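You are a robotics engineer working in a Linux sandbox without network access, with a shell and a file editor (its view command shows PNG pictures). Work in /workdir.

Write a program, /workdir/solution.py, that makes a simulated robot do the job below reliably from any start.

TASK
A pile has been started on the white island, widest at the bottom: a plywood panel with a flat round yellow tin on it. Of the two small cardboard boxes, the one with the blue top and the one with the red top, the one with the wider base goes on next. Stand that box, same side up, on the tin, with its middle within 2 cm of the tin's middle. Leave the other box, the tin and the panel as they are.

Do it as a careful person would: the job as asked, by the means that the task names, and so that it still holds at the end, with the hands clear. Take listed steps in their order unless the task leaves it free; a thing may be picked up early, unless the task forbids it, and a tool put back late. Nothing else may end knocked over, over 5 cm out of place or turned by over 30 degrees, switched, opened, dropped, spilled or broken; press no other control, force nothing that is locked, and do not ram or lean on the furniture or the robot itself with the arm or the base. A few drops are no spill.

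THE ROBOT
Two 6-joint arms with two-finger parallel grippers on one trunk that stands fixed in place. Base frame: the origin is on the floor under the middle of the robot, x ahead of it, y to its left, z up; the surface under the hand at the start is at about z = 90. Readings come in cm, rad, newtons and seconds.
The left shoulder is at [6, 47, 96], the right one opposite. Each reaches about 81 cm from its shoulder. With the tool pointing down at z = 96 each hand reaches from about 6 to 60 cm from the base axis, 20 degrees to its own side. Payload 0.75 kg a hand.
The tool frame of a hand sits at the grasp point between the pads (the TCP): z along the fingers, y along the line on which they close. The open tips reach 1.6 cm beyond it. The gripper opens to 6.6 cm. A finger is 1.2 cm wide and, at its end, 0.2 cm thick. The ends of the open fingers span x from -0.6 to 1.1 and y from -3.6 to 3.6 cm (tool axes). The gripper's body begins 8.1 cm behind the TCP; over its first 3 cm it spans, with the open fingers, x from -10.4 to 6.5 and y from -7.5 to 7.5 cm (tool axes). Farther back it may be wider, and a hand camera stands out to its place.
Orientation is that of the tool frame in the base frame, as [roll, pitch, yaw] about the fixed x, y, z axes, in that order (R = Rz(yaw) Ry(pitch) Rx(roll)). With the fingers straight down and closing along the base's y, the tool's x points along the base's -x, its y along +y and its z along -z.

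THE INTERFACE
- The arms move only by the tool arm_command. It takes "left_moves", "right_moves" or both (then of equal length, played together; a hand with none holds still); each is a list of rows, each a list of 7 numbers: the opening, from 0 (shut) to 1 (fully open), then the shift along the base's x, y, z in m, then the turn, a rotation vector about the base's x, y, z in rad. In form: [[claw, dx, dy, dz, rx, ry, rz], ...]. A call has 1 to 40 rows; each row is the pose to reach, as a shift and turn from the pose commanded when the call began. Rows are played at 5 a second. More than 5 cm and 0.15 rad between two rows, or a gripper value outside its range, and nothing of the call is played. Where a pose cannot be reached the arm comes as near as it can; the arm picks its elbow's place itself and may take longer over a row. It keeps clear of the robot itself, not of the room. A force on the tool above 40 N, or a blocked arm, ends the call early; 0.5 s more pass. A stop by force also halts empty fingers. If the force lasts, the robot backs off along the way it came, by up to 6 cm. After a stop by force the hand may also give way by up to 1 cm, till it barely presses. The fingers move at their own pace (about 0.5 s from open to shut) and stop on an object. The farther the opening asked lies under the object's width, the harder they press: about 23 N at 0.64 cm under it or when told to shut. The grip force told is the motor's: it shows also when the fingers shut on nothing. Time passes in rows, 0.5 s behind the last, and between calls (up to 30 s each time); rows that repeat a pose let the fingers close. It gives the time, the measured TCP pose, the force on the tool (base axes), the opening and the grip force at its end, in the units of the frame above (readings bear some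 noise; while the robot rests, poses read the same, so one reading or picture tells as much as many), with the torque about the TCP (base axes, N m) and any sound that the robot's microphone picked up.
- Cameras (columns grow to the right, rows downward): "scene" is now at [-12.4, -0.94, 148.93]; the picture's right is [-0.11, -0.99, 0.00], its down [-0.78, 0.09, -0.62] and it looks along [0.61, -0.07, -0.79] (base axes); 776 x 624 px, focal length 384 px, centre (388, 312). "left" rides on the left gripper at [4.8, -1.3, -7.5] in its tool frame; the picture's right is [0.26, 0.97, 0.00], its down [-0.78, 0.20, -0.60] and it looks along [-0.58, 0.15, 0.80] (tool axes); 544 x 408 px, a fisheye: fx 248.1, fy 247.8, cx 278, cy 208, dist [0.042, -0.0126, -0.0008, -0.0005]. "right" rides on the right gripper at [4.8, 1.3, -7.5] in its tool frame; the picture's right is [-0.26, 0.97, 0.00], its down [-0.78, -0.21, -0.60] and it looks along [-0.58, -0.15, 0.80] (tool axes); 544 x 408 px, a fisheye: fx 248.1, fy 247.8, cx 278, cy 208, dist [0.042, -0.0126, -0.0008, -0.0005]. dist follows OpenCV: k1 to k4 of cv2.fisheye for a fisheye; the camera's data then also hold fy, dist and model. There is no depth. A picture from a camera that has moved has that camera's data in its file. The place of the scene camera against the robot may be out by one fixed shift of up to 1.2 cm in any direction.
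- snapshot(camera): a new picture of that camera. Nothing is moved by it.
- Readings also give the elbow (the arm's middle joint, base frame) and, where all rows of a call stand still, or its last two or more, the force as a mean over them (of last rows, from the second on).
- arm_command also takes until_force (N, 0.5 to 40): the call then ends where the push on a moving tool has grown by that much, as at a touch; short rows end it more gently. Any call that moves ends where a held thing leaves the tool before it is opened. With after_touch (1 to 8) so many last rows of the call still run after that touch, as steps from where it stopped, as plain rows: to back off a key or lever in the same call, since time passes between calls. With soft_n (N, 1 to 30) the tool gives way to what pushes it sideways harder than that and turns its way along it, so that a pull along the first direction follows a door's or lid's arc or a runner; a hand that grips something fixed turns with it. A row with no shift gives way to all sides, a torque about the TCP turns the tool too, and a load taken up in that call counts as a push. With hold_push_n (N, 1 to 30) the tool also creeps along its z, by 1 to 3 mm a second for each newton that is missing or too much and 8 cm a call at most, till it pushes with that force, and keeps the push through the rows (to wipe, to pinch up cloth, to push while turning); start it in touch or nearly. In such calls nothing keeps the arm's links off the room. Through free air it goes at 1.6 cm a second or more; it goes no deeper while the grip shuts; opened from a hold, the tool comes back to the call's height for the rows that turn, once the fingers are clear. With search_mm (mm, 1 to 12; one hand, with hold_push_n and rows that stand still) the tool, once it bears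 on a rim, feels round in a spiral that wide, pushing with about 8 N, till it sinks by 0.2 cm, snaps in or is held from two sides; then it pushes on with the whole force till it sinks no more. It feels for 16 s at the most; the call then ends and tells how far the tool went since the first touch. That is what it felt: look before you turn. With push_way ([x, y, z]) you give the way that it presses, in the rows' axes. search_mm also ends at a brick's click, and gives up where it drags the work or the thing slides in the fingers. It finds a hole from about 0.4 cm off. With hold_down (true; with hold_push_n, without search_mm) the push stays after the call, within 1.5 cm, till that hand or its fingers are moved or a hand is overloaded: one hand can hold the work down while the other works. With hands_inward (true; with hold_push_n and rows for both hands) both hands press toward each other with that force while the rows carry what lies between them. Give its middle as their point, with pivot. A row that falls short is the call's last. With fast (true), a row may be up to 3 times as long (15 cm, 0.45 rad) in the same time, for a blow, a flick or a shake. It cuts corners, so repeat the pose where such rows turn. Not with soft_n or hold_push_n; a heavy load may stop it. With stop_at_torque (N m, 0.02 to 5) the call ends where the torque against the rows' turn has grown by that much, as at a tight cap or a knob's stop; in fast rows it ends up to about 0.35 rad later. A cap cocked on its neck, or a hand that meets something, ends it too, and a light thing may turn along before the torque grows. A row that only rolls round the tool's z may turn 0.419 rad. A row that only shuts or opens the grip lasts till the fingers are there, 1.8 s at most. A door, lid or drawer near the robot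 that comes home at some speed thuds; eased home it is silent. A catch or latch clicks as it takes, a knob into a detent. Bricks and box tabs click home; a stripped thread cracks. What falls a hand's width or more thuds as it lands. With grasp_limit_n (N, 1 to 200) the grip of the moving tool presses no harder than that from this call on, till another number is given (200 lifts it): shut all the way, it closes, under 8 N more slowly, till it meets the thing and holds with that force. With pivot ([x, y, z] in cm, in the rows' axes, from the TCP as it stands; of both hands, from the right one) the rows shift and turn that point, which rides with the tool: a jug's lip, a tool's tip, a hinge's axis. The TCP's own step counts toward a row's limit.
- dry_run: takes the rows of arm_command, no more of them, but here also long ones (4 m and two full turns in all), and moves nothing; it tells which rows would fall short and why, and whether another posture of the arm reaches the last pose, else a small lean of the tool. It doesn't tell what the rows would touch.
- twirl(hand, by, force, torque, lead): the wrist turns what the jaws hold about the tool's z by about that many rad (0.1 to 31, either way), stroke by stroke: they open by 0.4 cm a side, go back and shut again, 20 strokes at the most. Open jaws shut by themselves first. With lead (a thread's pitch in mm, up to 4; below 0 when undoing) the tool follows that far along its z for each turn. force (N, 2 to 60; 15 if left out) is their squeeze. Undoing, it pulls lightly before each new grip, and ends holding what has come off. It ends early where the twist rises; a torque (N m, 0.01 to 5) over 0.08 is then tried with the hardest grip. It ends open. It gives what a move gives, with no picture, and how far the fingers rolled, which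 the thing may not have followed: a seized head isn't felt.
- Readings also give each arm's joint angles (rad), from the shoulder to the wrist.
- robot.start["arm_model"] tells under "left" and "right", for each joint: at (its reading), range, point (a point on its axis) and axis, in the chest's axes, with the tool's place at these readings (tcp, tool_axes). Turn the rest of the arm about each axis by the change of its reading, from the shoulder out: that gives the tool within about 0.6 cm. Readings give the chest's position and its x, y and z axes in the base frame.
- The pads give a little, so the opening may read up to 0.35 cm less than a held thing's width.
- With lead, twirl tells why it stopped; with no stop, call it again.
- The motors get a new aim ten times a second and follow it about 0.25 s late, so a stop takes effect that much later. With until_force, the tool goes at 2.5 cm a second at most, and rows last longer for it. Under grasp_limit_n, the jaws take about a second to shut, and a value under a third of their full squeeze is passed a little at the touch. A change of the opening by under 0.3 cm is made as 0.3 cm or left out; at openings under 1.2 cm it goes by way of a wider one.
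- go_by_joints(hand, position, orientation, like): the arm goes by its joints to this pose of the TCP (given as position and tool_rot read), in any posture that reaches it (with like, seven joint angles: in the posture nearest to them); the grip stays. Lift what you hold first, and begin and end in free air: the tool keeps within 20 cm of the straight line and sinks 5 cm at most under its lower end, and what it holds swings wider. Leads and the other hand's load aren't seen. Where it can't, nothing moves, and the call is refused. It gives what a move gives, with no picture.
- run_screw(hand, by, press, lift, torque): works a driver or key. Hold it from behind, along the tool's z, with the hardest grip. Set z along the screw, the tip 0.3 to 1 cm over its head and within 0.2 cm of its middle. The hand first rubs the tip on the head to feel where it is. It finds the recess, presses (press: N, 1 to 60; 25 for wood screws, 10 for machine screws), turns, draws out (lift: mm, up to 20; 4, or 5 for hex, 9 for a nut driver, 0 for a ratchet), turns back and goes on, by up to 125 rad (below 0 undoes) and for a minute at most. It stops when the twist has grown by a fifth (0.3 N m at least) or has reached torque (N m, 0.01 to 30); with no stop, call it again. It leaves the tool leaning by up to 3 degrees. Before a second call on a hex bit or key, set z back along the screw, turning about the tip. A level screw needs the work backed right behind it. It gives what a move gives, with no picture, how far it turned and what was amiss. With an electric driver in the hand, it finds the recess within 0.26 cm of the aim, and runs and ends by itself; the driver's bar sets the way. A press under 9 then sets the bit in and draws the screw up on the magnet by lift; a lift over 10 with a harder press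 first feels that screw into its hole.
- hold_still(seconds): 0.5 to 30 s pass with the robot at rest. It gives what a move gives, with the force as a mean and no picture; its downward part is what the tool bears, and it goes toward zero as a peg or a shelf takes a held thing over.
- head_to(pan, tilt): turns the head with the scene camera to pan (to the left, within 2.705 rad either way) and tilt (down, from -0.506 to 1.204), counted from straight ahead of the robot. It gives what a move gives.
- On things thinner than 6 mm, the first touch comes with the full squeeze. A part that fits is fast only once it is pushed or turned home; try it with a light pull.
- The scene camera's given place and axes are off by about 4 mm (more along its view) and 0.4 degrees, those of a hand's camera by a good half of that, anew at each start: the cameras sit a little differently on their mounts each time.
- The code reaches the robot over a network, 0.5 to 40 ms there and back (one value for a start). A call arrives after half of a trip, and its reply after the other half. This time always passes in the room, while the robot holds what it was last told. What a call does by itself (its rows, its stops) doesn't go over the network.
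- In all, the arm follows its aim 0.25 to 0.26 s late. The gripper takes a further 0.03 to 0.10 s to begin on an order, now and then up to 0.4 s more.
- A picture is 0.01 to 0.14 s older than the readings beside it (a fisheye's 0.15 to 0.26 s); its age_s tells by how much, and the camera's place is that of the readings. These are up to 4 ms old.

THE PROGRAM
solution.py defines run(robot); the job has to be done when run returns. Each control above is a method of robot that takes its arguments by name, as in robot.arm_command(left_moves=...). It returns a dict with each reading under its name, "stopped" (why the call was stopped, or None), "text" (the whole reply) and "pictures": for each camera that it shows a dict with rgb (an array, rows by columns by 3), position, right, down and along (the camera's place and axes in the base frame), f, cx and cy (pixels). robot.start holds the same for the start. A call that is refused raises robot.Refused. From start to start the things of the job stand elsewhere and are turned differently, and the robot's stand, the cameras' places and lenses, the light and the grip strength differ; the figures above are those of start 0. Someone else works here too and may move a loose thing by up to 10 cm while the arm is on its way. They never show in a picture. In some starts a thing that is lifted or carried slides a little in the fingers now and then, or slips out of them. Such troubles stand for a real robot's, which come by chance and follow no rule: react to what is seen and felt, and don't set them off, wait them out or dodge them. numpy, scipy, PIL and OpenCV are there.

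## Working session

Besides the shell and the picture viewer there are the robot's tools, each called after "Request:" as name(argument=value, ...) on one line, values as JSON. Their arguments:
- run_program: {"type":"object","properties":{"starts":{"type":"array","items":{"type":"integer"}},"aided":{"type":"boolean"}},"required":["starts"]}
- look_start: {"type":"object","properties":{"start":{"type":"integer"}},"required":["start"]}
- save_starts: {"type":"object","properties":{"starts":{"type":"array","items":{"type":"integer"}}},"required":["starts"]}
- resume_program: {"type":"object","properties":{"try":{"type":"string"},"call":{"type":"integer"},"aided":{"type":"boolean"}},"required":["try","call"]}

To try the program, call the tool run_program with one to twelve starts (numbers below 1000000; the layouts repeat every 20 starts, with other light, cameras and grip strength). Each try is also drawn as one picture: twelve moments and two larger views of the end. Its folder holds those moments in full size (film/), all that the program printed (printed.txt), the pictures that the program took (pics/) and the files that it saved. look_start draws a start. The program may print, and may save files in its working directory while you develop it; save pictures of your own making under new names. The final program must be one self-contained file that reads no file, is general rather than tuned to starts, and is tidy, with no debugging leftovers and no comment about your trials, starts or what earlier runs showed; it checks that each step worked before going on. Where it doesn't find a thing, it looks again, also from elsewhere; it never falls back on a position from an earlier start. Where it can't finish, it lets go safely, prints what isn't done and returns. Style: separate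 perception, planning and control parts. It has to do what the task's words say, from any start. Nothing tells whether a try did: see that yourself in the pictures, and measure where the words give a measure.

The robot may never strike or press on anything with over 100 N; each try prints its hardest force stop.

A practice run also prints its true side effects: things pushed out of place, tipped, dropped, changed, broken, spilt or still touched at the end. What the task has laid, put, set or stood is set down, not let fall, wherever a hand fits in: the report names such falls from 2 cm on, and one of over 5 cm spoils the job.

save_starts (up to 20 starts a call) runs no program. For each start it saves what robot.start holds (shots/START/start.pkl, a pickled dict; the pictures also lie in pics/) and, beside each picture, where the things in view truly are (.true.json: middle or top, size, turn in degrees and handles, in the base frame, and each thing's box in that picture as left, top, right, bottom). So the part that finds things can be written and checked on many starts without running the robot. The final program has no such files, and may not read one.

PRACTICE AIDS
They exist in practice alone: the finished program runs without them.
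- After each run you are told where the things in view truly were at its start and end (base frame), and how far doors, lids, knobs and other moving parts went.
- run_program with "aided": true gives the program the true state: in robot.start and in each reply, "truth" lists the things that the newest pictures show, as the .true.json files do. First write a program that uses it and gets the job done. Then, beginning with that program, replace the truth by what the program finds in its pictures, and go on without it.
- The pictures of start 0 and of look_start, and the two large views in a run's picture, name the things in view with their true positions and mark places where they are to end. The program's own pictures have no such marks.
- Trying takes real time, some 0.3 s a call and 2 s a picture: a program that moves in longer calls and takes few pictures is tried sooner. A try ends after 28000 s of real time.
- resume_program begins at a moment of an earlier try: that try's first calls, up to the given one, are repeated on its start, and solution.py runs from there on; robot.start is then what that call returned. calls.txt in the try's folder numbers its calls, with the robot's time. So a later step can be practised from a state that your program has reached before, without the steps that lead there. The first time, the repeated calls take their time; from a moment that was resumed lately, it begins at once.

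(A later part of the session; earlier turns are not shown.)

```bash
cd /workdir; cat dev/p4_ctl.py
```

```text
# ------------------------------------------------------------------- control

OPEN, SHUT = 1.0, 0.0
GRIP_FORCE = 14.0
LEAST_GRIP = 4.0
SEAT_FORCE = 4.0
LEAST_BITE = 0.8         # of the pads' middle under the top of the box
# Friction lets each joint trail its command by this many rad, the shoulder more per cm of reach.
DEAD_BAND = np.array([0.003, 0.003, 0.007, 0.003, 0.004, 0.003])
DEAD_BAND_PER_REACH = np.array([0, 0.00033, 0, 0, 0, 0])
DROOP = 0.3              # the hand hangs this far under its reading
ASKEW_TILT = np.radians(7)
LEG_STEPS = 7
COLOURS = ("blue", "red")
SIDES = {"right": -1, "left": 1}
HEAD_AIMS = ((0.0, 1.03), (-0.35, 0.9), (0.35, 1.15))
PLACE_TOLERANCE = 1.4
ATTEMPTS = 7


def DEBUG(*a):
    print(*a, file=open('debug.txt', 'a'))


class Rig:
    """The robot with its newest readings."""

    def __init__(self, robot):
        self.robot = robot
        self.readings = dict(robot.start)

    def call(self, name, **arguments):
        reply = getattr(self.robot, name)(**arguments)
        self.readings.update(reply)
        return reply

    def picture(self, camera):
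        return self.robot.snapshot(camera=camera)["pictures"][camera]

    def scene(self):
        return View(self.picture("scene"))

    def aim_head(self, aim):
        self.call("head_to", pan=aim[0], tilt=aim[1])


class Hand:
    """One arm with its gripper and camera."""

    def __init__(self, rig, side):
        self.rig, self.side = rig, side
        start = rig.robot.start
        chest = Pose(np.array(start["chest position"]), np.array(start["chest axes"]).T)
        self.arm = Kinematics(start["arm_model"][side], chest)
        self.parked = self.arm.solve(Pose(np.array([20, 35 * SIDES[side], 117]), yawed(np.pi) @ leaning(0)),
                                     self.joints)
        self.claw = OPEN
        self.lead = np.zeros(6)  # how far each joint's command is ahead of the joint
        self.skew = np.eye(3)    # turn from the wrist as it reads to the wrist as it is
        view = View(start["pictures"][side])
        self.white = view.white
        self.nominal_mount = view.pose = self.pose.inverse() * view.pose
        self.mount, self.mount_seen = locate_camera(view)

    def reading(self, name):
        return self.rig.readings[f"{self.side}_{name}"]

    @property
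    def pose(self):
        return Pose(np.array(self.reading("position")),
                    Rotation.from_euler("xyz", self.reading("tool_rot")).as_matrix())

    @property
    def joints(self):
        return np.array(self.reading("joint angles"))[self.arm.moving]

    def view(self):
        """A picture from the hand's camera, in the tool frame."""
        view = View(self.rig.picture(self.side), self.white)
        if self.claw == OPEN and self.mount_seen < 0.85:
            view.pose = self.nominal_mount
            self.mount, self.mount_seen = max(locate_camera(view), (self.mount, self.mount_seen),
                                              key=lambda fit: fit[1])
        view.pose = self.mount
        return view

    def drive(self, path, rest=1, **options):
        """Plays joint angles, each joint led by its dead band; returns why it was stopped, or None."""
        origin = self.arm.forward(self.joints + self.lead)[0]
        commands = []
        for last, joints in zip([self.joints, *path], path):
            band = DEAD_BAND + DEAD_BAND_PER_REACH * apart(self.arm.forward(joints)[0].at, self.arm.shoulder)
            self.lead = np.clip(self.lead + 25 * (joints - last), -band, band)
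            commands.append(self.arm.forward(joints + self.lead)[0])
        commands = spaced([origin, *commands], 4.8, 0.14) + commands[-1:] * rest
        for first in range(0, len(commands), 40):
            chunk = commands[first:first + 40]
            rows = [[self.claw, *((step.at - origin.at) / 100).tolist(),
                     *rotation_vector(step.axes @ origin.axes.T).tolist()] for step in chunk]
            stopped = self.rig.call("arm_command", **{f"{self.side}_moves": rows}, **options)["stopped"]
            DEBUG('move', self.side, len(rows), 'at', self.pose.at, 'err', self.arm.forward(self.joints)[0].at - self.arm.forward(joints)[0].at, 'dq', np.round(1000 * (self.joints - joints)), 'F', self.reading('wrist_force'), 'w', self.reading('gripper_width'), self.reading('grip_force'), 't', self.rig.readings['clock'], stopped or '')
            if stopped:
                self.lead = np.zeros(6)
                return stopped
            origin = chunk[-1]
        return None

    def move(self, *poses, stride=2.5):
        """Moves the tool through the poses; returns why it did not get there, or None."""
        here, path = self.pose, [self.joints]
        model = self.arm.forward(self.joints)[0]
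        for step in spaced([here, *poses], stride, 0.03 * stride + 0.02):
            joints = self.arm.solve(Pose(step.at + model.at - here.at, step.axes @ here.axes.T @ model.axes),
                                    path[-1])
            if joints is None:
                return self.drive(path) or "the pose is out of reach"
            path.append(joints)
        return self.drive(path[1:])

    def go(self, *poses, stride=2.5):
        self.expect(self.move(*poses, stride=stride))

    def expect(self, stopped):
        if stopped:
            raise Setback(f"the {self.side} arm did not get through ({stopped})")

    def set_claw(self, claw, **options):
        self.claw = claw
        self.drive([self.joints], rest=4, **options)

    def grips(self, width):
        """Whether something this wide is pinched; a slack grip gets a moment to close again."""
        if self.claw == OPEN:
            return False
        if self.reading("grip_force") < LEAST_GRIP:
            self.set_claw(SHUT)
        return abs(self.reading("gripper_width") - width) < 0.8 and self.reading("grip_force") >= LEAST_GRIP

    def lower_to_touch(self, depth):
        """Creeps down by about that much at most; tells whether something then bears the load."""
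        floor = self.pose.at[2] - depth
        self.move(self.pose.shifted(-0.5 * UP), stride=0.3)
        self.lead = np.zeros(6)
        while self.pose.at[2] > floor and self.reading("grip_force") >= LEAST_GRIP:
            before = self.pose.at[2]
            self.drive([self.joints], rest=8, hold_push_n=SEAT_FORCE, push_way=[0, 0, -1])
            if before - self.pose.at[2] < 0.25:
                return True
        return False

    def lift(self, height):
        """Straight up, and on if friction has swallowed part of the way."""
        target = self.pose.shifted(height * UP)
        for _ in range(2):
            if self.pose.at[2] < target.at[2] - 0.6:
                self.go(target, stride=1.0)

    def rise(self):
        """Straight up from whatever lies between the fingers, then to the travel height."""
        if self.pose.at[2] < TRAVEL_Z - 7:
            self.lift(5)
        pose = self.pose
        inward = (self.arm.shoulder - pose.at) * [1, 1, 0]
        for share in np.arange(0, 0.5, 0.05):
            high = at_height(pose.shifted(share * inward), TRAVEL_Z)
            reached = self.arm.follow(spaced([pose, high], 3, 1), self.joints)
            if reached and reached[1] < 3:
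                break
        self.go(high)

    def park(self):
        """Out of the way, by the joints, so that the wrist unwinds as it came."""
        if abs(self.joints - self.parked).max() < 0.1:
            return
        if self.pose.at[2] < TRAVEL_Z - 4:
            self.rise()
        self.claw = OPEN
        count = int(abs(self.joints - self.parked).max() / 0.07) + 1
        self.expect(self.drive(np.linspace(self.joints, self.parked, count + 1)[1:]))

    def look_out(self):
        """A view down on the island from this hand's camera, in the base frame."""
        side = SIDES[self.side]
        self.go(Pose(np.array([20, 8 * side, 116]), yawed(-0.75 * np.pi * side) @ leaning(BEST_LEAN)))
        view = self.view()
        view.pose = Pose(self.pose.at, self.skew @ self.pose.axes) * view.pose
        self.park()
        return view


@dataclass
class Scene:
    box: Box
    other: Box
    tin: Tin
    clearance: Clearance
    upright: bool


@dataclass
class Hold:
    """How the box sits in the hand."""
    seen: Pose           # the box's top in the tool frame, by the hand's camera
    grip: Pose           # the tool as the arm reads it, in the frame of the box's top


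class Job:
    def __init__(self, robot):
        self.rig = Rig(robot)
        self.hands = {side: Hand(self.rig, side) for side in SIDES}
        self.scene = None
        self.handled = False     # whether the box has been in the fingers
        self.askew = None        # the box's pose, if it was seen resting on an edge

    # Looking

    def further_views(self):
        for aim in HEAD_AIMS[1:]:
            self.rig.aim_head(aim)
            view = self.rig.scene()
            self.rig.aim_head(HEAD_AIMS[0])
            yield view
        for hand in self.hands.values():
            yield hand.look_out()

    def survey(self):
        """With both hands out of the way, finds the boxes and the tin."""
        for hand in self.hands.values():
            hand.park()
        self.rig.aim_head(HEAD_AIMS[0])
        overview = self.rig.scene()
        boxes, tin = dict.fromkeys(COLOURS), None
        for view in chain([overview], self.further_views()):
            boxes = {colour: box or find_box(view, colour) for colour, box in boxes.items()}
            tin = tin or find_tin(view) or self.covered_tin(view, boxes)
            DEBUG('found', [b and np.array([*b.top, b.length, b.width]) for b in boxes.values()], tin)
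            if tin and all(boxes.values()):
                break
        else:
            raise Setback("the two boxes and the tin were not all found")
        box, other, upright = self.recognise(boxes, tin) if self.scene else self.choose(boxes)
        DEBUG('survey', box.top, 'yaw %.0f' % np.degrees(box.pose.yaw), np.array([box.length, box.width, box.height]), 'other', other.top, 'tin', tin.top, upright)
        self.scene = Scene(box, other, tin, Clearance(height_map(overview, tin, box, [other])), upright)

    def covered_tin(self, view, boxes):
        """The tin, if the box is seen covering the place where it was."""
        box = self.handled and boxes[self.scene.box.colour]
        if box and apart(self.on_lid(box, self.scene.tin).top, self.scene.tin.top) < 2 * self.scene.tin.radius:
            return find_tin_under(view, self.scene.tin)
        return None

    def on_lid(self, box, tin):
        return box.with_top_at(tin.top[2] + self.scene.box.height)

    @staticmethod
    def choose(boxes):
        other, box = sorted(boxes.values(), key=lambda b: b.base_area)
        print(f"The {box.colour} box has the wider base: {box.length:.1f} x {box.width:.1f} cm "
              f"against {other.length:.1f} x {other.width:.1f} cm.")
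        return box, other, True

    def recognise(self, boxes, tin):
        """As choose, but the box and its size are known, and it may stand on the tin."""
        known = self.scene.box
        box = self.on_lid(boxes[known.colour], tin)
        if apart(box.top, tin.top) > tin.radius + 1:
            box = box.with_top_at(TABLE_Z + known.height)
        upright = abs(box.length - known.length) < 0.7 and abs(box.width - known.width) < 0.6
        pose = self.askew if self.askew and apart(self.askew.at, box.top) < 1 else box.pose
        return replace(known, pose=pose, eye=box.eye), boxes[self.scene.other.colour], upright

    def check_unmoved(self):
        """Looks whether a box or the tin has left its place since the survey."""
        view = self.rig.scene()
        tin = find_tin(view)
        moves = [apart(tin.top, self.scene.tin.top)] if tin else []
        for known in (self.scene.box, self.scene.other):
            box = find_box(view, known.colour)
            box = box and box.with_top_at(known.top[2])
            if box and abs(box.base_area / known.base_area - 1) < 0.15:
                moves.append(apart(box.top, known.top))
        DEBUG('unmoved', np.array(moves))
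        if max(moves, default=0) > 0.8:
            raise Setback("something has been moved")

    @staticmethod
    def sight(hand, plan):
        """The box's top in the tool frame."""
        for _ in range(2):
            seen = sight_top(hand.view(), plan.box, plan.grasp.axes.T)
            if seen:
                return seen
        raise Setback("the hand's camera does not see the box where it should be")

    def true_axes(self, hand, seen):
        """The box's axes in the base frame. A level box shows how far the wrist reads askew."""
        read = hand.pose.axes @ seen.axes
        corrected = hand.skew @ read
        if self.handled and Pose(seen.at, corrected).tilt > ASKEW_TILT:
            return corrected
        swing = np.cross(read[:, 2], UP)
        hand.skew = rotation(swing * np.arccos(np.clip(read[2, 2], -1, 1)) / max(np.linalg.norm(swing), 1e-9))
        return hand.skew @ read

    # Taking the box

    def close_in(self, hand, plan):
        """Steers the open fingers down round the box; returns the pose of its top."""
        grasp = plan.grasp
        gate = 0.7 - grasp.place(TIP_POINT)[2]
        last, limit = plan.box.top, 4.0
        for _ in range(25):
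            seen = self.sight(hand, plan)
            axes = self.true_axes(hand, seen)
            tool = seen.inverse()
            along, across, rise = tool.place(GRIP_POINT) - grasp.place(GRIP_POINT)
            twist = np.degrees(rotation_vector(tool.axes @ grasp.axes.T))
            place = hand.pose.at - axes @ tool.at
            DEBUG('sight %.2f %.2f %.2f' % (along, across, rise), twist, 'box by arm', place, 'skew', np.degrees(rotation_vector(hand.skew)))
            if apart(place, last) > limit:
                raise Setback("the box is not where it was seen")
            if np.linalg.norm(rotation_vector(axes @ plan.box.pose.axes.T)) > np.radians(14):
                self.askew = Pose(plan.box.top, axes) if self.handled else None
                raise Setback("the box does not stand as it seemed to")
            last, limit = place, 1.5
            square = abs(across) < 0.13 and abs(along) < 0.6 and abs(twist[2]) < 2 and abs(twist[0]) < 2.5
            if rise > gate + 0.5:
                next_rise = gate + max(0, 0.45 * (rise - gate) - 1.0)
            elif rise > gate - 0.9:
                next_rise = rise - 1.5 if square else gate
            elif rise > 0.35:
                next_rise = max(0, rise - 1.5) if abs(across) < 0.45 else gate
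            else:
                # A box that has been let go before may rest on the panel or the tin.
                top = plan.box.with_top_at(place[2] - DROOP).top if self.handled else plan.box.top
                return Pose(top, axes)
            wanted = grasp.shifted(next_rise * UP)
            hand.go(Pose(hand.pose.at + axes @ (wanted.at - tool.at),
                         axes @ wanted.axes @ tool.axes.T @ axes.T @ hand.pose.axes),
                    stride=0.5 if rise < gate + 3 else 1.5)
        raise Setback("the fingers could not be lined up with the box")

    def pick(self, hand, plan):
        hover = hover_pose(plan.box, plan.grasp)
        hand.go(at_height(hover, max(hover.at[2], TRAVEL_Z)), hover, stride=3.0)
        self.check_unmoved()
        top = self.close_in(hand, plan)
        self.handled, self.askew = True, None
        hand.set_claw(SHUT, grasp_limit_n=GRIP_FORCE)
        if not hand.grips(plan.box.width):
            raise Setback("the fingers did not close on the box")
        return Hold(self.sight(hand, plan), top.inverse() * hand.pose)

    # Carrying it

    def check_hold(self, hand, plan, hold):
        """Makes sure that the box is still held, and allows for any slide in the fingers."""
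        if not hand.grips(plan.box.width):
            raise Setback("the box slipped out of the fingers")
        seen = self.sight(hand, plan)
        slide = seen.inverse() * hold.seen
        DEBUG('hold', slide.at, np.degrees(rotation_vector(slide.axes)))
        if np.linalg.norm(slide.at) > 0.4:
            print(f"The box slid {np.linalg.norm(slide.at):.1f} cm in the fingers.")
        return Hold(seen, slide * hold.grip)

    def reroute(self, hand, plan, hold, extra_height):
        box = replace(plan.box, pose=hand.pose * hold.grip.inverse())
        scene = self.scene
        low = max(box.top[2], plan.route[0].at[2]) + extra_height
        for _, goal in goals(hand.arm, hand.joints, box, hold.grip, scene.tin, scene.clearance)[:4]:
            found = plan_route(hand.arm, hand.joints, box, hold.grip, low, goal, scene.clearance)
            if found:
                return found[0]
        raise Setback("this grip does not reach the tin")

    def carry(self, hand, plan, hold):
        """Takes the box over the tin leg by leg, with a look at grip and tin after each."""
        route, count, stops = plan.route, 1, 0
        for _ in range(15):
            leg, route = route[:count], route[count:]
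            stopped = hand.move(*[pose * hold.grip for pose in leg], stride=1.0 if count == 1 else 2.2)
            hold = self.check_hold(hand, plan, hold)
            tin = find_tin(self.rig.scene())
            tin_moved = tin and apart(tin.top, self.scene.tin.top) > 1
            if tin_moved:
                self.scene.tin = tin
            if stopped or tin_moved:
                stops += bool(stopped)
                hand.expect(stops > 2 and stopped)
                route = self.reroute(hand, plan, hold, 1.5 if stopped else 0)
            if not route:
                return hold
            far = sum(apart(pose.at, self.scene.tin.top) > TIN_ZONE - 2 for pose in route)
            if far and -hold.grip.place(GRIP_POINT)[2] < LEAST_BITE:
                raise Setback("the box hangs by its rim and is put down to be taken anew")
            count = min(far, LEG_STEPS) if far > 1 else len(route)
        raise Setback("the box could not be brought over the tin")

    def miss(self, hand, plan, hold, z=None):
        """Shift that would bring the held box's middle over the tin's, by the scene camera."""
        pose = hand.pose * hold.grip.inverse()
        box = track_top(self.rig.scene(), replace(plan.box, pose=at_height(pose, z or pose.at[2])))
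        DEBUG('miss', 'arm', pose.at, 'scene', box and box.top, 'tin', self.scene.tin.top)
        return (self.scene.tin.top - (box.top if box else pose.at)) * [1, 1, 0]

    def set_down(self, hand, plan, hold):
        """Centres the box, lowers it until it stands and checks the middle before letting go."""
        standing = self.scene.tin.top[2] + plan.box.height
        shift = self.miss(hand, plan, hold)
        for tries_left in (2, 1, 0):
            if np.linalg.norm(shift) > 0.25:
                hand.move(hand.pose.shifted(shift), stride=0.7)
            gap = (hand.pose * hold.grip.inverse()).at[2] - standing
            touched = hand.lower_to_touch(gap + 1.5)
            hold = self.check_hold(hand, plan, hold)
            DEBUG('touched', touched, 'gap %.2f' % ((hand.pose * hold.grip.inverse()).at[2] - standing))
            if not touched:
                shift = np.zeros(3)
                continue
            shift = self.miss(hand, plan, hold, standing)
            if np.linalg.norm(shift) < 0.8 or not tries_left:
                hand.set_claw(OPEN)
                return
            hand.lift(2)
        raise Setback("the box met nothing at the height of the tin")

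    def let_go(self, hand):
        """Stands a held box on whatever is below it, and opens the fingers."""
        for _ in range(3):
            if not hand.grips(self.scene.box.width) or hand.lower_to_touch(hand.pose.at[2] - TABLE_Z - 2.5):
                break
        if hand.claw == SHUT and hand.reading("gripper_width") > 1:
            hand.set_claw(OPEN)

    # The whole job

    def move_box(self):
        scene = self.scene
        plan = plan_job({side: hand.arm for side, hand in self.hands.items()},
                        {side: hand.joints for side, hand in self.hands.items()},
                        scene.box, scene.tin, scene.clearance)
        if plan is None:
            raise Setback("neither arm has a free way from the box to the tin")
        DEBUG('plan', plan.side, np.degrees([plan.box.pose.yaw, np.arcsin(plan.grasp.axes[0, 2]), plan.route[-1].yaw]), 'cost %.1f z %.1f' % (plan.cost, plan.route[0].at[2]))
        hand = self.hands[plan.side]
        try:
            hold = self.pick(hand, plan)
            hold = self.carry(hand, plan, hold)
            self.set_down(hand, plan, hold)
        finally:
            self.let_go(hand)

    def finish(self):
        """Works until the box is seen standing on the tin; returns how far off its middle, or None."""
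        for attempts_left in range(ATTEMPTS, -1, -1):
            try:
                self.survey()
                offset = apart(self.scene.box.top, self.scene.tin.top)
                if offset < PLACE_TOLERANCE and self.scene.upright:
                    return offset
                if attempts_left:
                    self.move_box()
            except (Setback, self.rig.robot.Refused) as why:
                DEBUG('SETBACK', why)
                print(f"Setback: {why}.")
        return None


def run(robot):
    np.set_printoptions(precision=2, suppress=True, linewidth=200)  # DEBUG
    offset = Job(robot).finish()
    if offset is None:
        print("Not done: the wider box does not stand in the middle of the tin.")
    else:
        print(f"Done: the box stands on the tin, {offset:.1f} cm from its middle.")
```

```bash
cd /workdir; cat dev/p1_perc.py dev/p2_perc.py; cat dev/tail.py dev/inject.py dev/stat.py dev/build.sh
```

```text
# ---------------------------------------------------------------- perception

COLOUR_FRINGE = 0.9      # pixels by which a coloured face looks too wide

# Edges of the open finger on the tool's +y side, as its camera sees them:
# start, end, number of points.
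FINGER_EDGES = (((-2.15, 3.80, -3.90), (-0.20, 3.27, 1.66), 14),
                ((-0.20, 3.27, 1.66), (0.76, 3.27, 1.66), 6),
                ((0.76, 3.55, 1.66), (1.28, 4.55, -0.81), 10))


class View:
    """A picture with its camera model and white-balanced colour maps."""

    def __init__(self, picture, white=None):
        axes = np.column_stack([picture[k] for k in ("right", "down", "along")])
        self.pose = Pose(np.array(picture["position"], float), rotation(rotation_vector(axes)))
        self.focal = np.array([picture["f"], picture.get("fy", picture["f"])], float)
        self.centre = np.array([picture["cx"], picture["cy"]], float)
        self.dist = np.array(picture["dist"], float) if picture.get("model") == "fisheye" else None
        rgb = cv2.GaussianBlur(np.asarray(picture["rgb"], np.float32), (0, 0), 0.8) + 4.0
        if white is None:
            pale = rgb.min(axis=2)
            low, high = np.percentile(pale, [85, 97])
            white = np.median(rgb[(pale >= low) & (pale <= high)], axis=0)
        self.white = white
        self.r, self.g, self.b = np.moveaxis(rgb / white, 2, 0)
        self.light = np.maximum(np.maximum(self.r, self.g), self.b)
        self.redness = np.log(self.r / self.g)
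        self.yellowness = np.log(self.g / self.b)

    def project(self, points):
        local = (points - self.pose.at) @ self.pose.axes
        if self.dist is None:
            return local[..., :2] / np.maximum(local[..., 2:], 1e-6) * self.focal + self.centre
        radius = np.linalg.norm(local[..., :2], axis=-1, keepdims=True) + 1e-9
        angle = np.arctan2(radius, local[..., 2:])
        bent = angle * np.polyval([*self.dist[::-1], 1.0], angle ** 2)
        return local[..., :2] / radius * bent * self.focal + self.centre

    def rays(self, pixels):
        flat = (np.asarray(pixels, float) - self.centre) / self.focal
        if self.dist is None:
            return np.column_stack([flat, np.ones(len(flat))]) @ self.pose.axes.T
        bent = np.linalg.norm(flat, axis=1, keepdims=True) + 1e-9
        angle = bent
        for _ in range(8):
            angle = bent / np.polyval([*self.dist[::-1], 1.0], angle ** 2)
        return np.hstack([flat / bent * np.sin(angle), np.cos(angle)]) @ self.pose.axes.T

    def on_level(self, pixels, z):
        rays = self.rays(pixels)
        return self.pose.at + rays * (z - self.pose.at[2]) / np.minimum(rays[:, 2:], -1e-3)

    def read(self, image, points):
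        return sample(image, self.project(points))

    def colour_mask(self, colour):
        if colour == "blue":
            return (self.redness + self.yellowness < -0.4) & (self.yellowness < -0.17) & (self.light > 0.15)
        return (self.redness > 0.42) & (abs(self.yellowness - 0.08) < 0.2) & (self.light > 0.15)

    def colour_strength(self, colour):
        """Linear in the pixel values, so that blur does not shift its edges."""
        if colour == "blue":
            return np.maximum(self.b - self.r, 0)
        return np.maximum(self.r + self.b - 2 * self.g, 0)


def sample(image, pixels):
    return ndimage.map_coordinates(np.asarray(image, np.float32), [pixels[..., 1], pixels[..., 0]],
                                   order=1, mode="nearest")


def level_grid(step, z):
    x, y = np.meshgrid(np.arange(*WORK_X, step), np.arange(*WORK_Y, step), indexing="ij")
    return np.dstack([x, y, np.full_like(x, z)])


def edge_samples(corners, count):
    """Points along the sides of a polygon, and the sides' directions there."""
    sides = np.roll(corners, -1, axis=0) - corners
    shares = np.linspace(0.1, 0.9, count)[:, None]
    points = corners[:, None] + shares * sides[:, None]
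    return points.reshape(-1, 3), np.repeat(sides, count, axis=0)


def rectangle(length, width):
    """Corners, anticlockwise seen from above."""
    return np.array([[1, 1, 0], [-1, 1, 0], [-1, -1, 0], [1, -1, 0]]) * [length / 2, width / 2, 0]


def outline_in(view, points, tangents):
    """Pixels and outward normals of an outline that runs anticlockwise in the picture."""
    pixels = view.project(points)
    along = view.project(points + 1e-3 * tangents) - pixels
    along /= np.linalg.norm(along, axis=-1, keepdims=True)
    return pixels, np.stack([-along[..., 1], along[..., 0]], axis=-1)


def fit_outline(view, image, outline, guess, spread, reaches, contrast, hidden=None):
    """Fits outline(values) to the places where the image falls from inside to outside.

    Returns the values and, for each point of the outline, whether it met an edge.
    Edges within the hidden mask do not count.
    """
    guess = np.asarray(guess, float)
    values = guess
    for reach in reaches:
        pixels, normals = outline_in(view, *outline(values))
        steps = np.arange(-reach, reach + 0.01, 0.25)
        line = pixels[:, None] + steps[:, None] * normals[:, None]
        fall = sample(image, line - normals[:, None]) - sample(image, line + normals[:, None])
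        fall = ndimage.gaussian_filter1d(fall, 2.0, axis=1, mode="nearest")
        best = fall.argmax(axis=1)
        edges = pixels + steps[best, None] * normals
        seen = (fall.max(axis=1) > contrast) & (best > 0) & (best < len(steps) - 1)
        if hidden is not None:
            seen &= sample(hidden, edges) < 0.5

        def misfit(trial):
            gaps = ((view.project(outline(trial)[0]) - edges) * normals).sum(axis=1)
            return np.concatenate([gaps * seen, 0.5 * (trial - guess) / spread])

        fit = least_squares(misfit, values, loss="cauchy", f_scale=max(0.5, reach / 5), x_scale=spread)
        values = fit.x
    return values, seen & (abs(fit.fun[:len(seen)]) < 1.2)


def patches(mask, least):
    """Outlines of the mask's patches of at least that many pixels, largest first."""
    clean = cv2.morphologyEx(mask.astype(np.uint8), cv2.MORPH_OPEN, np.ones((2, 2), np.uint8))
    contours, _ = cv2.findContours(clean, cv2.RETR_EXTERNAL, cv2.CHAIN_APPROX_NONE)
    contours = sorted(contours, key=cv2.contourArea, reverse=True)
    return [c[:, 0].astype(float) for c in contours if cv2.contourArea(c) >= least]


def enclosing_rectangle(points):
    """Middle, direction of the long side, length and width round points in a plane."""
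    middle, (a, b), degrees = cv2.minAreaRect(points[:, :2].astype(np.float32))
    return np.array(middle), np.radians(degrees + (90 if b > a else 0)), max(a, b), min(a, b)


def without_stripes(points, width):
    """The outline of a flat shape with its parts narrower than this width cut off."""
    cell = 0.1
    corner = points[:, :2].min(axis=0) - 1
    cells = np.round((points[:, :2] - corner) / cell).astype(np.int32)
    shape = cv2.fillPoly(np.zeros(cells.max(axis=0)[::-1] + 10, np.uint8), [cells], 1)
    disc = cv2.getStructuringElement(cv2.MORPH_ELLIPSE, (int(width / cell) | 1,) * 2)
    cores = patches(cv2.morphologyEx(shape, cv2.MORPH_OPEN, disc), 1)
    return cores[0] * cell + corner if cores else points


def fit_level_top(view, colour, patch, z):
    """The rectangle at height z that outlines a coloured patch, and the share of it seen.

    The patch may take in a stripe of the same colour on a side of the box.
    """
    strength = view.colour_strength(colour)
    flat = view.on_level(patch, z)

    def outline(v):
        return edge_samples(level_pose(v[0], v[1], z, v[2]).place(rectangle(v[3], v[4])), 14)

    fits = []
    for points in (flat, without_stripes(flat, 2.5), without_stripes(flat, 3.6)):
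        middle, yaw, length, width = enclosing_rectangle(points)
        for turn, trim in ((0, 0), (0.2, 0.6), (-0.2, 0.6)):
            v, met = fit_outline(view, strength, outline, [*middle, yaw + turn, length - trim, width - trim],
                                 np.array([2, 2, 0.5, 2, 2]), (6, 4, 3, 2), 0.04)
            fits.append((met.mean(), v))
    share, (x, y, yaw, length, width) = max(fits, key=lambda fit: fit[0])
    if width > length:
        yaw, length, width = yaw + np.pi / 2, width, length
    pose = level_pose(x, y, z, yaw)
    fringe = COLOUR_FRINGE * np.linalg.norm(pose.at - view.pose.at) / view.focal[0]
    return Box(colour, pose, length - fringe, width - fringe, z - TABLE_Z, view.pose.at), share


def stand_on_table(view, box):
    """Finds the height of a box from where its bare cardboard sides end."""
    cardboard = np.clip(view.redness + view.yellowness, 0, 0.45) * (view.redness < 0.42)
    heights = np.arange(2.0, 13.0, 0.1)
    scores = []
    for height in heights:
        trial = box.with_top_at(TABLE_Z + height)
        points, sides = edge_samples(trial.pose.place(rectangle(trial.length, trial.width)), 10)
        outward = np.cross(sides, UP)
        sight = view.pose.at - points
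        facing = (outward * sight).sum(axis=1) / np.linalg.norm(outward, axis=1) / np.linalg.norm(sight, axis=1)
        foot = points - height * UP
        pixels, normals = outline_in(view, foot, sides)
        inside, outside = pixels - 1.5 * normals, pixels + 1.5 * normals
        step = sample(cardboard, inside) - sample(cardboard, outside)
        solid = view.read(cardboard, (foot + points) / 2) > 0.2
        scores.append((step * solid * (facing > 0.08)).sum())
    height = heights[np.argmax(ndimage.gaussian_filter1d(scores, 2))]
    return replace(box.with_top_at(TABLE_Z + height), height=height)


def find_box(view, colour):
    """The small box with a top of this colour, taken to stand on the table, or None."""
    found = []
    for patch in patches(view.colour_mask(colour), 120):
        middle, _, length, width = enclosing_rectangle(view.on_level(patch, TABLE_Z + 6))
        if not (WORK_X[0] < middle[0] < WORK_X[1] and WORK_Y[0] < middle[1] < WORK_Y[1]):
            continue
        if 3 < width < 11 and 4 < length < 15:
            box, share = fit_level_top(view, colour, patch, TABLE_Z + 6)
            if share > 0.6 and box.width > 2.5:
                found.append((share, box))
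    return stand_on_table(view, max(found, key=lambda f: f[0])[1]) if found else None


def fit_lid(view, guess, radius_spread):
    """Fits a circle to the edge of the tin's yellow lid; also gives the share of it seen."""
    angles = np.linspace(0, 2 * np.pi, 60, endpoint=False)
    spokes = np.column_stack([np.cos(angles), np.sin(angles), 0 * angles])

    def outline(v):
        return [v[0], v[1], guess.top[2]] + v[2] * spokes, np.cross(UP, spokes)

    v, met = fit_outline(view, np.clip(view.yellowness, 0.1, 0.8), outline, [*guess.top[:2], guess.radius],
                         np.array([1, 1, radius_spread]), (4, 2.5, 2), 0.07)
    return Tin(np.array([v[0], v[1], guess.top[2]]), v[2]), met.mean()


def find_tin(view):
    """The yellow disc with a grey rim that lies on wood, or None."""
    step = 0.3
    grid = level_grid(step, TABLE_Z + PILE_HEIGHT)
    yellow = np.clip(view.read(view.yellowness, grid), 0, 0.65)
    best = (-np.inf, None)
    for radius in np.arange(3.0, 6.1, 0.3):
        def around(distance, angle):
            return np.roll(yellow, (-round(distance * np.cos(angle) / step),
                                    -round(distance * np.sin(angle) / step)), axis=(0, 1))
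        angles = np.linspace(0, 2 * np.pi, 20, endpoint=False)
        score = np.mean([np.minimum(np.minimum(around(radius - 0.6, a), around(radius / 2, a))
                                    - around(radius + 0.3, a), 0.25) for a in angles], axis=0)
        cell = np.unravel_index(score.argmax(), score.shape)
        if score[cell] > best[0]:
            best = (score[cell], Tin(grid[cell], radius))
    tin, share = fit_lid(view, best[1], 0.5)
    return tin if best[0] > 0.15 and share > 0.7 else None


def find_tin_under(view, tin):
    """The tin under a box: measured anew if enough of its lid shows, else as last seen."""
    again, share = fit_lid(view, tin, 0.02)
    return again if share > 0.3 else tin


def locate_camera(view):
    """Where a hand's camera truly sits, from the open fingers in its picture.

    The view's pose is the nominal one in the tool frame. Also gives the share of
    the fingers' outline that was seen.
    """
    points, tangents = [], []
    for side in (-1, 1):
        for start, end, count in FINGER_EDGES:
            start, end = np.array([start, end]) * [1, side, 1]
            points += [start + share * (end - start) for share in np.linspace(0.1, 0.9, count)]
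            tangents += [side * (start - end)] * count
    points, tangents = np.array(points), np.array(tangents)
    darkness = -np.clip(view.light, 0.15, 0.6)

    def contrast(shift):
        pixels, normals = outline_in(view, points - shift, tangents)
        return (sample(darkness, pixels - 3 * normals) - sample(darkness, pixels + 3 * normals)).mean()

    span = np.arange(-0.9, 0.91, 0.1)
    guess = max((np.array([x, y, z]) for x in span for y in span[2:-2] for z in (-0.3, 0.3)), key=contrast)
    shift, met = fit_outline(view, -np.minimum(view.light, 0.9), lambda v: (points - v, tangents),
                             guess, np.full(3, 0.5), (7, 4, 3), 0.05)
    return view.pose.shifted(shift), met.mean()


def sight_top(view, box, axes):
    """Pose of the box's top in the frame of a close view, or None.

    The axes are the box's expected ones in that frame; they settle which way
    along its long side counts as forward.
    """
    strength = cv2.morphologyEx(view.colour_strength(box.colour), cv2.MORPH_CLOSE, np.ones((7, 7), np.uint8))
    for patch in patches(view.colour_mask(box.colour), 2000)[:2]:
        rays = view.rays(patch) @ axes
        if rays[:, 2].max() > -0.2:
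            continue
        middle, yaw, length, width = enclosing_rectangle(rays / -rays[:, 2:])
        depth = np.sqrt(box.base_area / (length * width))
        rough = Pose(view.pose.at + axes @ [*middle, -1] * depth,
                     axes @ yawed((yaw + np.pi / 2) % np.pi - np.pi / 2))

        def posed(v):
            return rough * Pose(v[:3], rotation(v[3:6]))

        def outline(v):
            return edge_samples(posed(v).place(rectangle(box.length * v[6], box.width / v[6])), 24)

        v, met = fit_outline(view, strength, outline, [0, 0, 0, 0, 0, 0, 1],
                             np.array([2, 2, 3, 0.3, 0.3, 0.3, 0.03]), (20, 12, 6, 3, 3),
                             0.15 * np.percentile(sample(strength, patch), 60))
        if met.reshape(4, -1).mean(axis=1).min() > 0.35 and met.mean() > 0.65 and abs(v[6] - 1) < 0.06:
            return posed(v)
    return None


def track_top(view, box):
    """Finds the top of a box of known size near its expected place, also behind the dark hand."""
    mask = view.colour_mask(box.colour)
    dark = (view.light < 0.25) & ~ndimage.binary_dilation(mask)
    dark = ndimage.binary_opening(dark, iterations=1)
    inner, outer = (edge_samples(rectangle(box.length + d, box.width + d), 14)[0] @ box.pose.axes.T
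                    for d in (-0.8, 0.8))
    span = np.arange(-3.6, 3.61, 0.2)
    middles = box.top + np.array([[x, y, 0] for x in span for y in span])
    within, beyond = middles[:, None] + inner, middles[:, None] + outer
    in_view = (1 - view.read(dark, within)) * (1 - view.read(dark, beyond))
    score = (in_view * (2 * view.read(mask, within) - 2 * view.read(mask, beyond) - 1)).sum(axis=1)
    best = middles[np.argmax(score - apart(middles, box.top))]

    def outline(v):
        pose = level_pose(v[0], v[1], box.top[2], v[2])
        return edge_samples(pose.place(rectangle(box.length + 0.15, box.width + 0.15)), 14)

    v, met = fit_outline(view, view.colour_strength(box.colour), outline, [*best[:2], box.pose.yaw],
                         np.array([0.5, 0.5, 0.1]), (3, 2, 2), 0.04, ndimage.binary_dilation(dark, iterations=3))
    if met.reshape(2, 2, -1).sum(axis=(0, 2)).min() < 4:
        return None
    return replace(box, pose=level_pose(v[0], v[1], box.top[2], v[2]))


def standing_things(view):
    """Mask of what is neither table, bare wood nor the robot; each patch is made convex."""
    plain = (abs(view.redness) < 0.1) & (abs(view.yellowness) < 0.15)
    wood = (abs(view.redness - 0.17) < 0.15) & (abs(view.yellowness - 0.22) < 0.18)
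    dark = ndimage.binary_opening(view.light < 0.33, iterations=2)
    labels, _ = ndimage.label(dark)
    large = np.flatnonzero(np.bincount(labels.ravel()) > 4000)
    robot = ndimage.binary_dilation(np.isin(labels, large) & dark, iterations=4)
    mask = np.zeros(dark.shape, np.uint8)
    for patch in patches(ndimage.binary_closing((dark | ~(plain | wood)) & ~robot, iterations=2), 150):
        cv2.fillConvexPoly(mask, cv2.convexHull(patch.astype(np.int32)), 1)
    return mask


def height_map(view, tin, lifted, others):
    """An upper bound on the height of the things round the box that is to be lifted.

    A spot counts as high as the unbroken run of covered pixels above it.
    """
    grid = level_grid(MAP_STEP, TABLE_Z)
    mask = standing_things(view)
    for box in (lifted, *others):
        top = box.pose.place(rectangle(box.length + 2, box.width + 2))
        pixels = view.project(np.vstack([top + 0.5 * UP, top - (box.height + 0.5) * UP]))
        cv2.fillConvexPoly(mask, cv2.convexHull(pixels.astype(np.int32)), 0)
    heights = np.zeros(grid.shape[:2])
    covered = np.ones(heights.shape, bool)
    for height in np.arange(1.0, 16.0, 0.5):
        covered &= view.read(mask, grid + height * UP) > 0.5
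        heights[covered] = height + 1
    heights = ndimage.grey_opening(heights, size=(3, 3))
    heights[apart(grid, tin.top) < tin.radius + 4] = 0
    for box in others:
        local = box.pose.inverse().place(grid)
        inside = (abs(local[..., 0]) < box.length / 2 + 0.3) & (abs(local[..., 1]) < box.width / 2 + 0.3)
        heights[inside] = box.top[2] - TABLE_Z + 1
    return heights




def _picture(self, camera):
    r = self.robot.snapshot(camera=camera)
    for t in r.get('truth', []):
        if 'screw' in t['name']: DEBUG('   truth', t['centre'], t['yaw'], t['tilt'], t['foot_top_z'])
    return r['pictures'][camera]
Rig.picture = _picture


_call = Rig.call
_state = {}
def _inject(self, name, **a):
    if not _state:
        rng = np.random.default_rng(int(abs(sum(self.robot.start['right_joint angles'])) * 1000) + SEED)
        _state['D'] = rng.uniform(*DRANGE)
        _state['tin'] = np.array([t['centre'] for t in self.robot.start['truth'] if 'wax' in t['name']][0])
    for side in SIDES:
        rows = a.get(side + '_moves')
        if name == 'arm_command' and rows and rows[0][0] == 0 and 'done' not in _state and len(rows) > 3:
            here = np.array(self.readings[side + '_position'])
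            for k, r in enumerate(rows):
                if apart(here + 100 * np.array(r[1:4]), _state['tin']) < _state['D']:
                    _state['done'] = 1
                    rows = rows[:k] + [[1.0, *r[1:]] for r in rows[k:k + 2]]
                    _call(self, name, **{side + '_moves': rows})
                    reply = _call(self, name, **{side + '_moves': [[1.0, 0, 0, 0, 0, 0, 0]] * 2 + [[0.0, 0, 0, 0, 0, 0, 0]] * 4})
                    t = [t for t in self.robot.snapshot(camera='scene')['truth'] if 'screw' in t['name']]
                    print('INJECT D %.1f' % _state['D'], [(round(float(apart(np.array(k['centre']), _state['tin'])), 1), k['tilt'], k['foot_top_z']) for k in t])
                    return {**reply, 'stopped': 'injected'}
    return _call(self, name, **a)
Rig.call = _inject
import sys,re,glob
for d in sorted(glob.glob(f'runs/{sys.argv[1]}_*')):
    L=open(d+'/debug.txt').read().splitlines()
    F=max(sum(float(x)**2 for x in m.group(1).split(','))**.5 for l in L for m in [re.search(r' F \[(.*?)\]',l)] if m)
    out=[]; tr=None; ns=0; ac=[]
    for l in L:
        if 'truth' in l: tr=l
        if l.startswith('sight'):
            ns+=1; a=[float(x) for x in l.split()[1:4]]
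            if a[2]<2.9: ac.append(abs(a[1]))
        if l.startswith('plan'): out.append(' '.join(l[5:].split()))
        if l.startswith('miss'):
            z=re.search(r'\[([\d.]+), [\d.]+\]$',tr or '')
            out.append('z%s%s'%(z.group(1) if z else '', '(blind)' if 'None' in l else ''))
        if l.startswith('touched'): out.append(l[8:])
        if l.startswith('SETBACK'): out.append('SB:'+l[8:40])
        if 'stopped' in l and l.startswith('move'): out.append('STOP:'+l.split('):')[-1][:25])
    print(d[9:],'F%.0f'%F,'n%d'%ns,'ac%.2f'%max(ac,default=0),*out,sep=' | ')
cd /workdir; cat dev/p0_head.py dev/p1_perc.py dev/p2_perc.py dev/p3_plan.py dev/p4_ctl.py > solution.py
python3 -c "import ast;ast.parse(open('solution.py').read())"
```

```bash
cd /workdir; cat runs/011_start42/debug.txt | cut -c1-260 | tail -70; cat dev/t3.py
```

```text
move right 5 at [ 19.3  -11.56  94.64] err [ 0.05 -0.02  0.02] dq [-2.  1. -2. -1.  4.  6.] F [1.0, 2.4, 5.5] w 6.6 0.2 t 18.4 
   truth [18.8, -10.3, 92.5] -45.0 0 [90.0, 95.0]
sight -0.06 -0.07 2.03 [ 0.42 -0.43 -0.16] box by arm [ 18.44 -10.9   94.12] skew [1.42 1.69 0.  ]
move right 4 at [ 19.16 -11.63  93.16] err [-0.01 -0.06  0.04] dq [-2. -1.  2.  2.  3.  1.] F [2.6, 0.2, 6.9] w 6.6 0.0 t 19.8 
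   truth [18.8, -10.3, 92.5] -45.0 0 [90.0, 95.0]
sight -0.08 0.06 0.50 [ 0.02 -0.98 -0.2 ] box by arm [ 18.37 -10.86  94.17] skew [2.08 2.31 0.  ]
move right 2 at [ 19.14 -11.58  92.6 ] err [-0.01 -0.02 -0.09] dq [ 1.  1.  0. -3. -1. -7.] F [-5.2, -8.9, 1.4] w 6.6 0.1 t 20.8 
   truth [18.8, -10.3, 92.5] -45.0 0 [90.0, 95.0]
sight -0.05 0.05 -0.11 [-0.22 -0.15  0.19] box by arm [ 18.37 -10.85  94.21] skew [2.2  2.61 0.  ]
move right 5 at [ 19.23 -11.5   92.57] err [ 0.06  0.09 -0.02] dq [ 2.  0. -1. -2. -6.  5.] F [-7.7, -8.5, -0.2] w 5.93 12.7 t 22.8 
   truth [18.8, -10.3, 92.5] -45.0 0 [90.0, 95.0]
move right 5 at [ 19.18 -11.39  96.19] err [ 0.02  0.03 -0.16] dq [-0.  8. -5. -1.  5. -4.] F [1.9, 1.3, -11.9] w 5.93 11.9 t 24.4 
   truth [18.7, -10.2, 96.2] -48.0 1 [93.7, 98.8]
hold [-0.01 -0.    0.01] [ 0.03 -0.07 -0.04]
   truth [18.7, -10.2, 96.2] -48.0 1 [93.7, 98.8]
move right 9 at [21.86  1.71 97.13] err [-0.02  0.02 -0.78] dq [  9.  10.   2. -25. -12.  16.] F [-6.1, -14.5, -3.6] w 5.93 12.4 t 27.0 
   truth [21.8, 2.8, 97.1] -69.0 2 [94.5, 99.8]
hold [ 0.01 -0.    0.01] [-0.06  0.11  0.04]
   truth [21.8, 2.8, 97.1] -69.0 2 [94.5, 99.8]
move right 10 at [24.01 11.7  98.  ] err [-0.83 -3.83 -0.3 ] dq [ -34. -138.  249.  124.  -54. -232.] F [-5.8, -9.7, -2.2] w 0.0 4.4 t 33.3 injected
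SETBACK the box slipped out of the fingers
move right 6 at [ 24.02  11.9  102.3 ] err [-0.07  0.19 -0.69] dq [  2.  18. -14.  -2.  11.   5.] F [1.2, -0.2, -7.9] w 0.0 4.3 t 35.1 
move right 2 at [ 23.95  11.8  102.95] err [-0.01  0.09 -0.11] dq [-1.  4. -1.  8. -1. -9.] F [9.1, 24.5, 4.8] w 0.0 4.5 t 36.0 
move right 5 at [ 23.15   8.79 112.18] err [ 0.06 -0.04  0.28] dq [ 1. -5. -0. -8. -4.  2.] F [-0.5, 0.2, -7.7] w 0.0 5.1 t 37.5 
move right 28 at [ 20.19 -34.99 118.18] err [0.16 0.01 1.2 ] dq [-23.  38. -70.  18.  62. -15.] F [5.1, 7.5, 8.5] w 6.6 0.2 t 43.7 
   truth [20.1, 6.5, 93.6] -69.0 15 [90.0, 97.2]
found [array([23.39,  6.27, 92.  ,  8.95,  7.11]), array([ 6.7 ,  6.81, 98.2 ,  7.08,  4.57])] Tin(top=array([25.91, 15.57, 93.2 ]), radius=np.float64(3.9754712545562785))
survey [21.49  5.94 94.9 ] yaw 108 [8.53 6.02 4.9 ] other [ 6.7   6.81 98.2 ] tin [25.91 15.57 93.2 ] False
plan left [108.2  14.  108.2] cost 4.6 z 100.6
move left 12 at [ 21.67  10.14 112.17] err [ 0.33 -0.22 -0.74] dq [-11.   9.  13.  12. -16.  -2.] F [-8.2, 20.3, -13.2] w 6.6 0.0 t 49.0 
SETBACK the left arm did not get through (the pose is out of reach)
move left 14 at [ 20.02  34.97 117.52] err [ 0.03 -0.06  0.51] dq [ 12.  10. -25. -10.  18.  -2.] F [6.3, -5.9, 10.2] w 6.6 0.0 t 52.4 
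   truth [20.1, 6.5, 93.6] -69.0 15 [90.0, 97.2]
found [array([23.4 ,  6.28, 92.  ,  8.95,  7.1 ]), array([ 6.71,  6.81, 98.2 ,  7.07,  4.57])] Tin(top=array([25.91, 15.57, 93.2 ]), radius=np.float64(3.974721225365755))
survey [21.5   5.95 94.9 ] yaw 108 [8.53 6.02 4.9 ] other [ 6.71  6.81 98.2 ] tin [25.91 15.57 93.2 ] False
plan left [108.1  14.  108.1] cost 4.6 z 100.6
move left 12 at [ 21.27  10.39 112.45] err [-0.07  0.05 -0.5 ] dq [ -3.  -4.  26.   9. -13.  10.] F [-5.2, 14.6, -8.6] w 6.6 0.0 t 57.6 
SETBACK the left arm did not get through (the pose is out of reach)
move left 13 at [ 20.06  35.1  117.59] err [0.02 0.07 0.62] dq [ 16.   4. -25. -19.  16.   5.] F [5.7, -6.8, 11.0] w 6.6 0.1 t 60.8 
   truth [20.1, 6.5, 93.6] -69.0 15 [90.0, 97.2]
found [array([23.4 ,  6.28, 92.  ,  8.95,  7.11]), array([ 6.7 ,  6.81, 98.2 ,  7.08,  4.57])] Tin(top=array([25.91, 15.57, 93.2 ]), radius=np.float64(3.976054320647494))
survey [21.5   5.95 94.9 ] yaw 108 [8.53 6.02 4.9 ] other [ 6.7   6.81 98.2 ] tin [25.91 15.57 93.2 ] False
plan left [108.05  14.   108.05] cost 4.6 z 100.6
move left 12 at [ 21.42  10.13 112.49] err [ 0.01 -0.23 -0.47] dq [-3. 13. -1. 11.  0. -1.] F [-7.7, 19.7, -13.5] w 6.6 0.1 t 66.1 
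SETBACK the left arm did not get through (the pose is out of reach)
move left 14 at [ 19.96  35.26 117.35] err [-0.04  0.25  0.37] dq [  9.  -3. -11. -17.  11.   3.] F [6.4, -7.2, 11.5] w 6.6 0.1 t 69.4 
   truth [20.1, 6.5, 93.6] -69.0 15 [90.0, 97.2]
found [array([23.39,  6.28, 92.  ,  8.95,  7.12]), array([ 6.67,  6.8 , 98.3 ,  7.07,  4.56])] Tin(top=array([25.92, 15.57, 93.2 ]), radius=np.float64(3.9776317332558104))
survey [21.49  5.95 94.9 ] yaw 108 [8.53 6.02 4.9 ] other [ 6.67  6.8  98.3 ] tin [25.92 15.57 93.2 ] False
plan left [108.17  14.   108.17] cost 4.6 z 100.6
move left 12 at [ 21.22  10.19 112.26] err [-0.2  -0.23 -0.62] dq [ 2.  8. 12. 10. -6.  5.] F [-7.2, 19.1, -13.0] w 6.6 0.1 t 74.7 
SETBACK the left arm did not get through (the pose is out of reach)
move left 14 at [ 20.09  35.16 117.61] err [0.1  0.1  0.61] dq [  7.   6. -26. -14.  16.   3.] F [5.2, -7.8, 11.2] w 6.6 0.1 t 78.0 
   truth [20.1, 6.5, 93.6] -69.0 15 [90.0, 97.2]
found [array([23.4 ,  6.28, 92.  ,  8.94,  7.12]), array([ 6.71,  6.81, 98.2 ,  7.09,  4.57])] Tin(top=array([25.92, 15.58, 93.2 ]), radius=np.float64(3.981991081963561))
survey [21.5   5.95 94.9 ] yaw 108 [8.53 6.02 4.9 ] other [ 6.71  6.81 98.2 ] tin [25.92 15.58 93.2 ] False
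plan left [108.19  14.   108.19] cost 4.6 z 100.6
move left 12 at [ 21.43  10.16 112.47] err [ 0.04 -0.21 -0.5 ] dq [-3. 13. -1.  9.  1.  2.] F [-8.5, 19.5, -13.6] w 6.6 0.0 t 83.4 
SETBACK the left arm did not get through (the pose is out of reach)
move left 14 at [ 20.15  35.18 117.57] err [0.16 0.17 0.59] dq [  2.   6. -25. -14.  16. -11.] F [6.1, -7.0, 9.9] w 6.6 0.0 t 86.7 
   truth [20.1, 6.5, 93.6] -69.0 15 [90.0, 97.2]
found [array([23.4 ,  6.27, 92.  ,  8.94,  7.1 ]), array([ 6.71,  6.81, 98.2 ,  7.08,  4.57])] Tin(top=array([25.92, 15.58, 93.2 ]), radius=np.float64(3.9777147538295052))
survey [21.5   5.95 94.9 ] yaw 108 [8.53 6.02 4.9 ] other [ 6.71  6.81 98.2 ] tin [25.92 15.58 93.2 ] False
plan left [108.15  14.   108.15] cost 4.6 z 100.6
move left 12 at [ 21.19  10.19 112.41] err [-0.13 -0.19 -0.56] dq [ 1.  6. 13.  8. -8. 13.] F [-7.2, 19.9, -13.9] w 6.6 0.1 t 92.0 
SETBACK the left arm did not get through (the pose is out of reach)
move left 14 at [ 20.1   35.09 117.49] err [0.06 0.08 0.51] dq [ 12.   4. -21. -17.  13.   2.] F [5.7, -7.2, 10.5] w 6.6 0.1 t 95.3 
   truth [20.1, 6.5, 93.6] -69.0 15 [90.0, 97.2]
found [array([23.39,  6.27, 92.  ,  8.95,  7.11]), array([ 6.71,  6.81, 98.2 ,  7.08,  4.57])] Tin(top=array([25.92, 15.57, 93.2 ]), radius=np.float64(3.9810416578798096))
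survey [21.49  5.95 94.9 ] yaw 108 [8.53 6.02 4.9 ] other [ 6.71  6.81 98.2 ] tin [25.92 15.57 93.2 ] False
import pickle,json,time,sys
exec(''.join(open(f'dev/{n}.py').read() for n in ('p0_head','p1_perc','p2_perc','p3_plan')))
np.set_printoptions(precision=2,suppress=True,linewidth=170)
for s in range(20):
    d=pickle.load(open(f'shots/{s}/start.pkl','rb')); t0=time.time()
    v=View(d['pictures']['scene']); b=find_box(v,'blue'); o=find_box(v,'red'); tin=find_tin(v); cl=Clearance(height_map(v,tin,b,[o]))
    chest=Pose(np.array(d['chest position']),np.array(d['chest axes']).T)
    arms={k:Kinematics(d['arm_model'][k],chest) for k in ('left','right')}
    post={k:np.array(d[k+'_joint angles'])[a.moving] for k,a in arms.items()}
    p=plan_job(arms,post,b,tin,cl)
    if p is None: print(s,None); continue
    a=arms[p.side]; q=a.follow(spaced([a.forward(post[p.side])[0],p.box.pose*p.grasp]+[r*p.grasp for r in p.route],10,.4),post[p.side])[0]
    pts=load_points(b,p.grasp); gaps=[cl.of(r.place(pts)).min() for r in p.route]
    print(s,p.side,'head %.0f lean %.0f end %.0f cost %.1f'%(np.degrees(p.box.pose.yaw),np.degrees(np.arcsin(p.grasp.axes[0,2])),np.degrees(np.arctan2(*p.route[-1].axes[1::-1,0])),p.cost),q,'sv %.1f'%np.linalg.svd(a.forward(q)[1])[1][-1],'gap %.1f %.1f z %.1f'%(gaps[0],min(gaps),p.route[0].at[2]),len(p.route),'%.1fs'%(time.time()-t0))
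```

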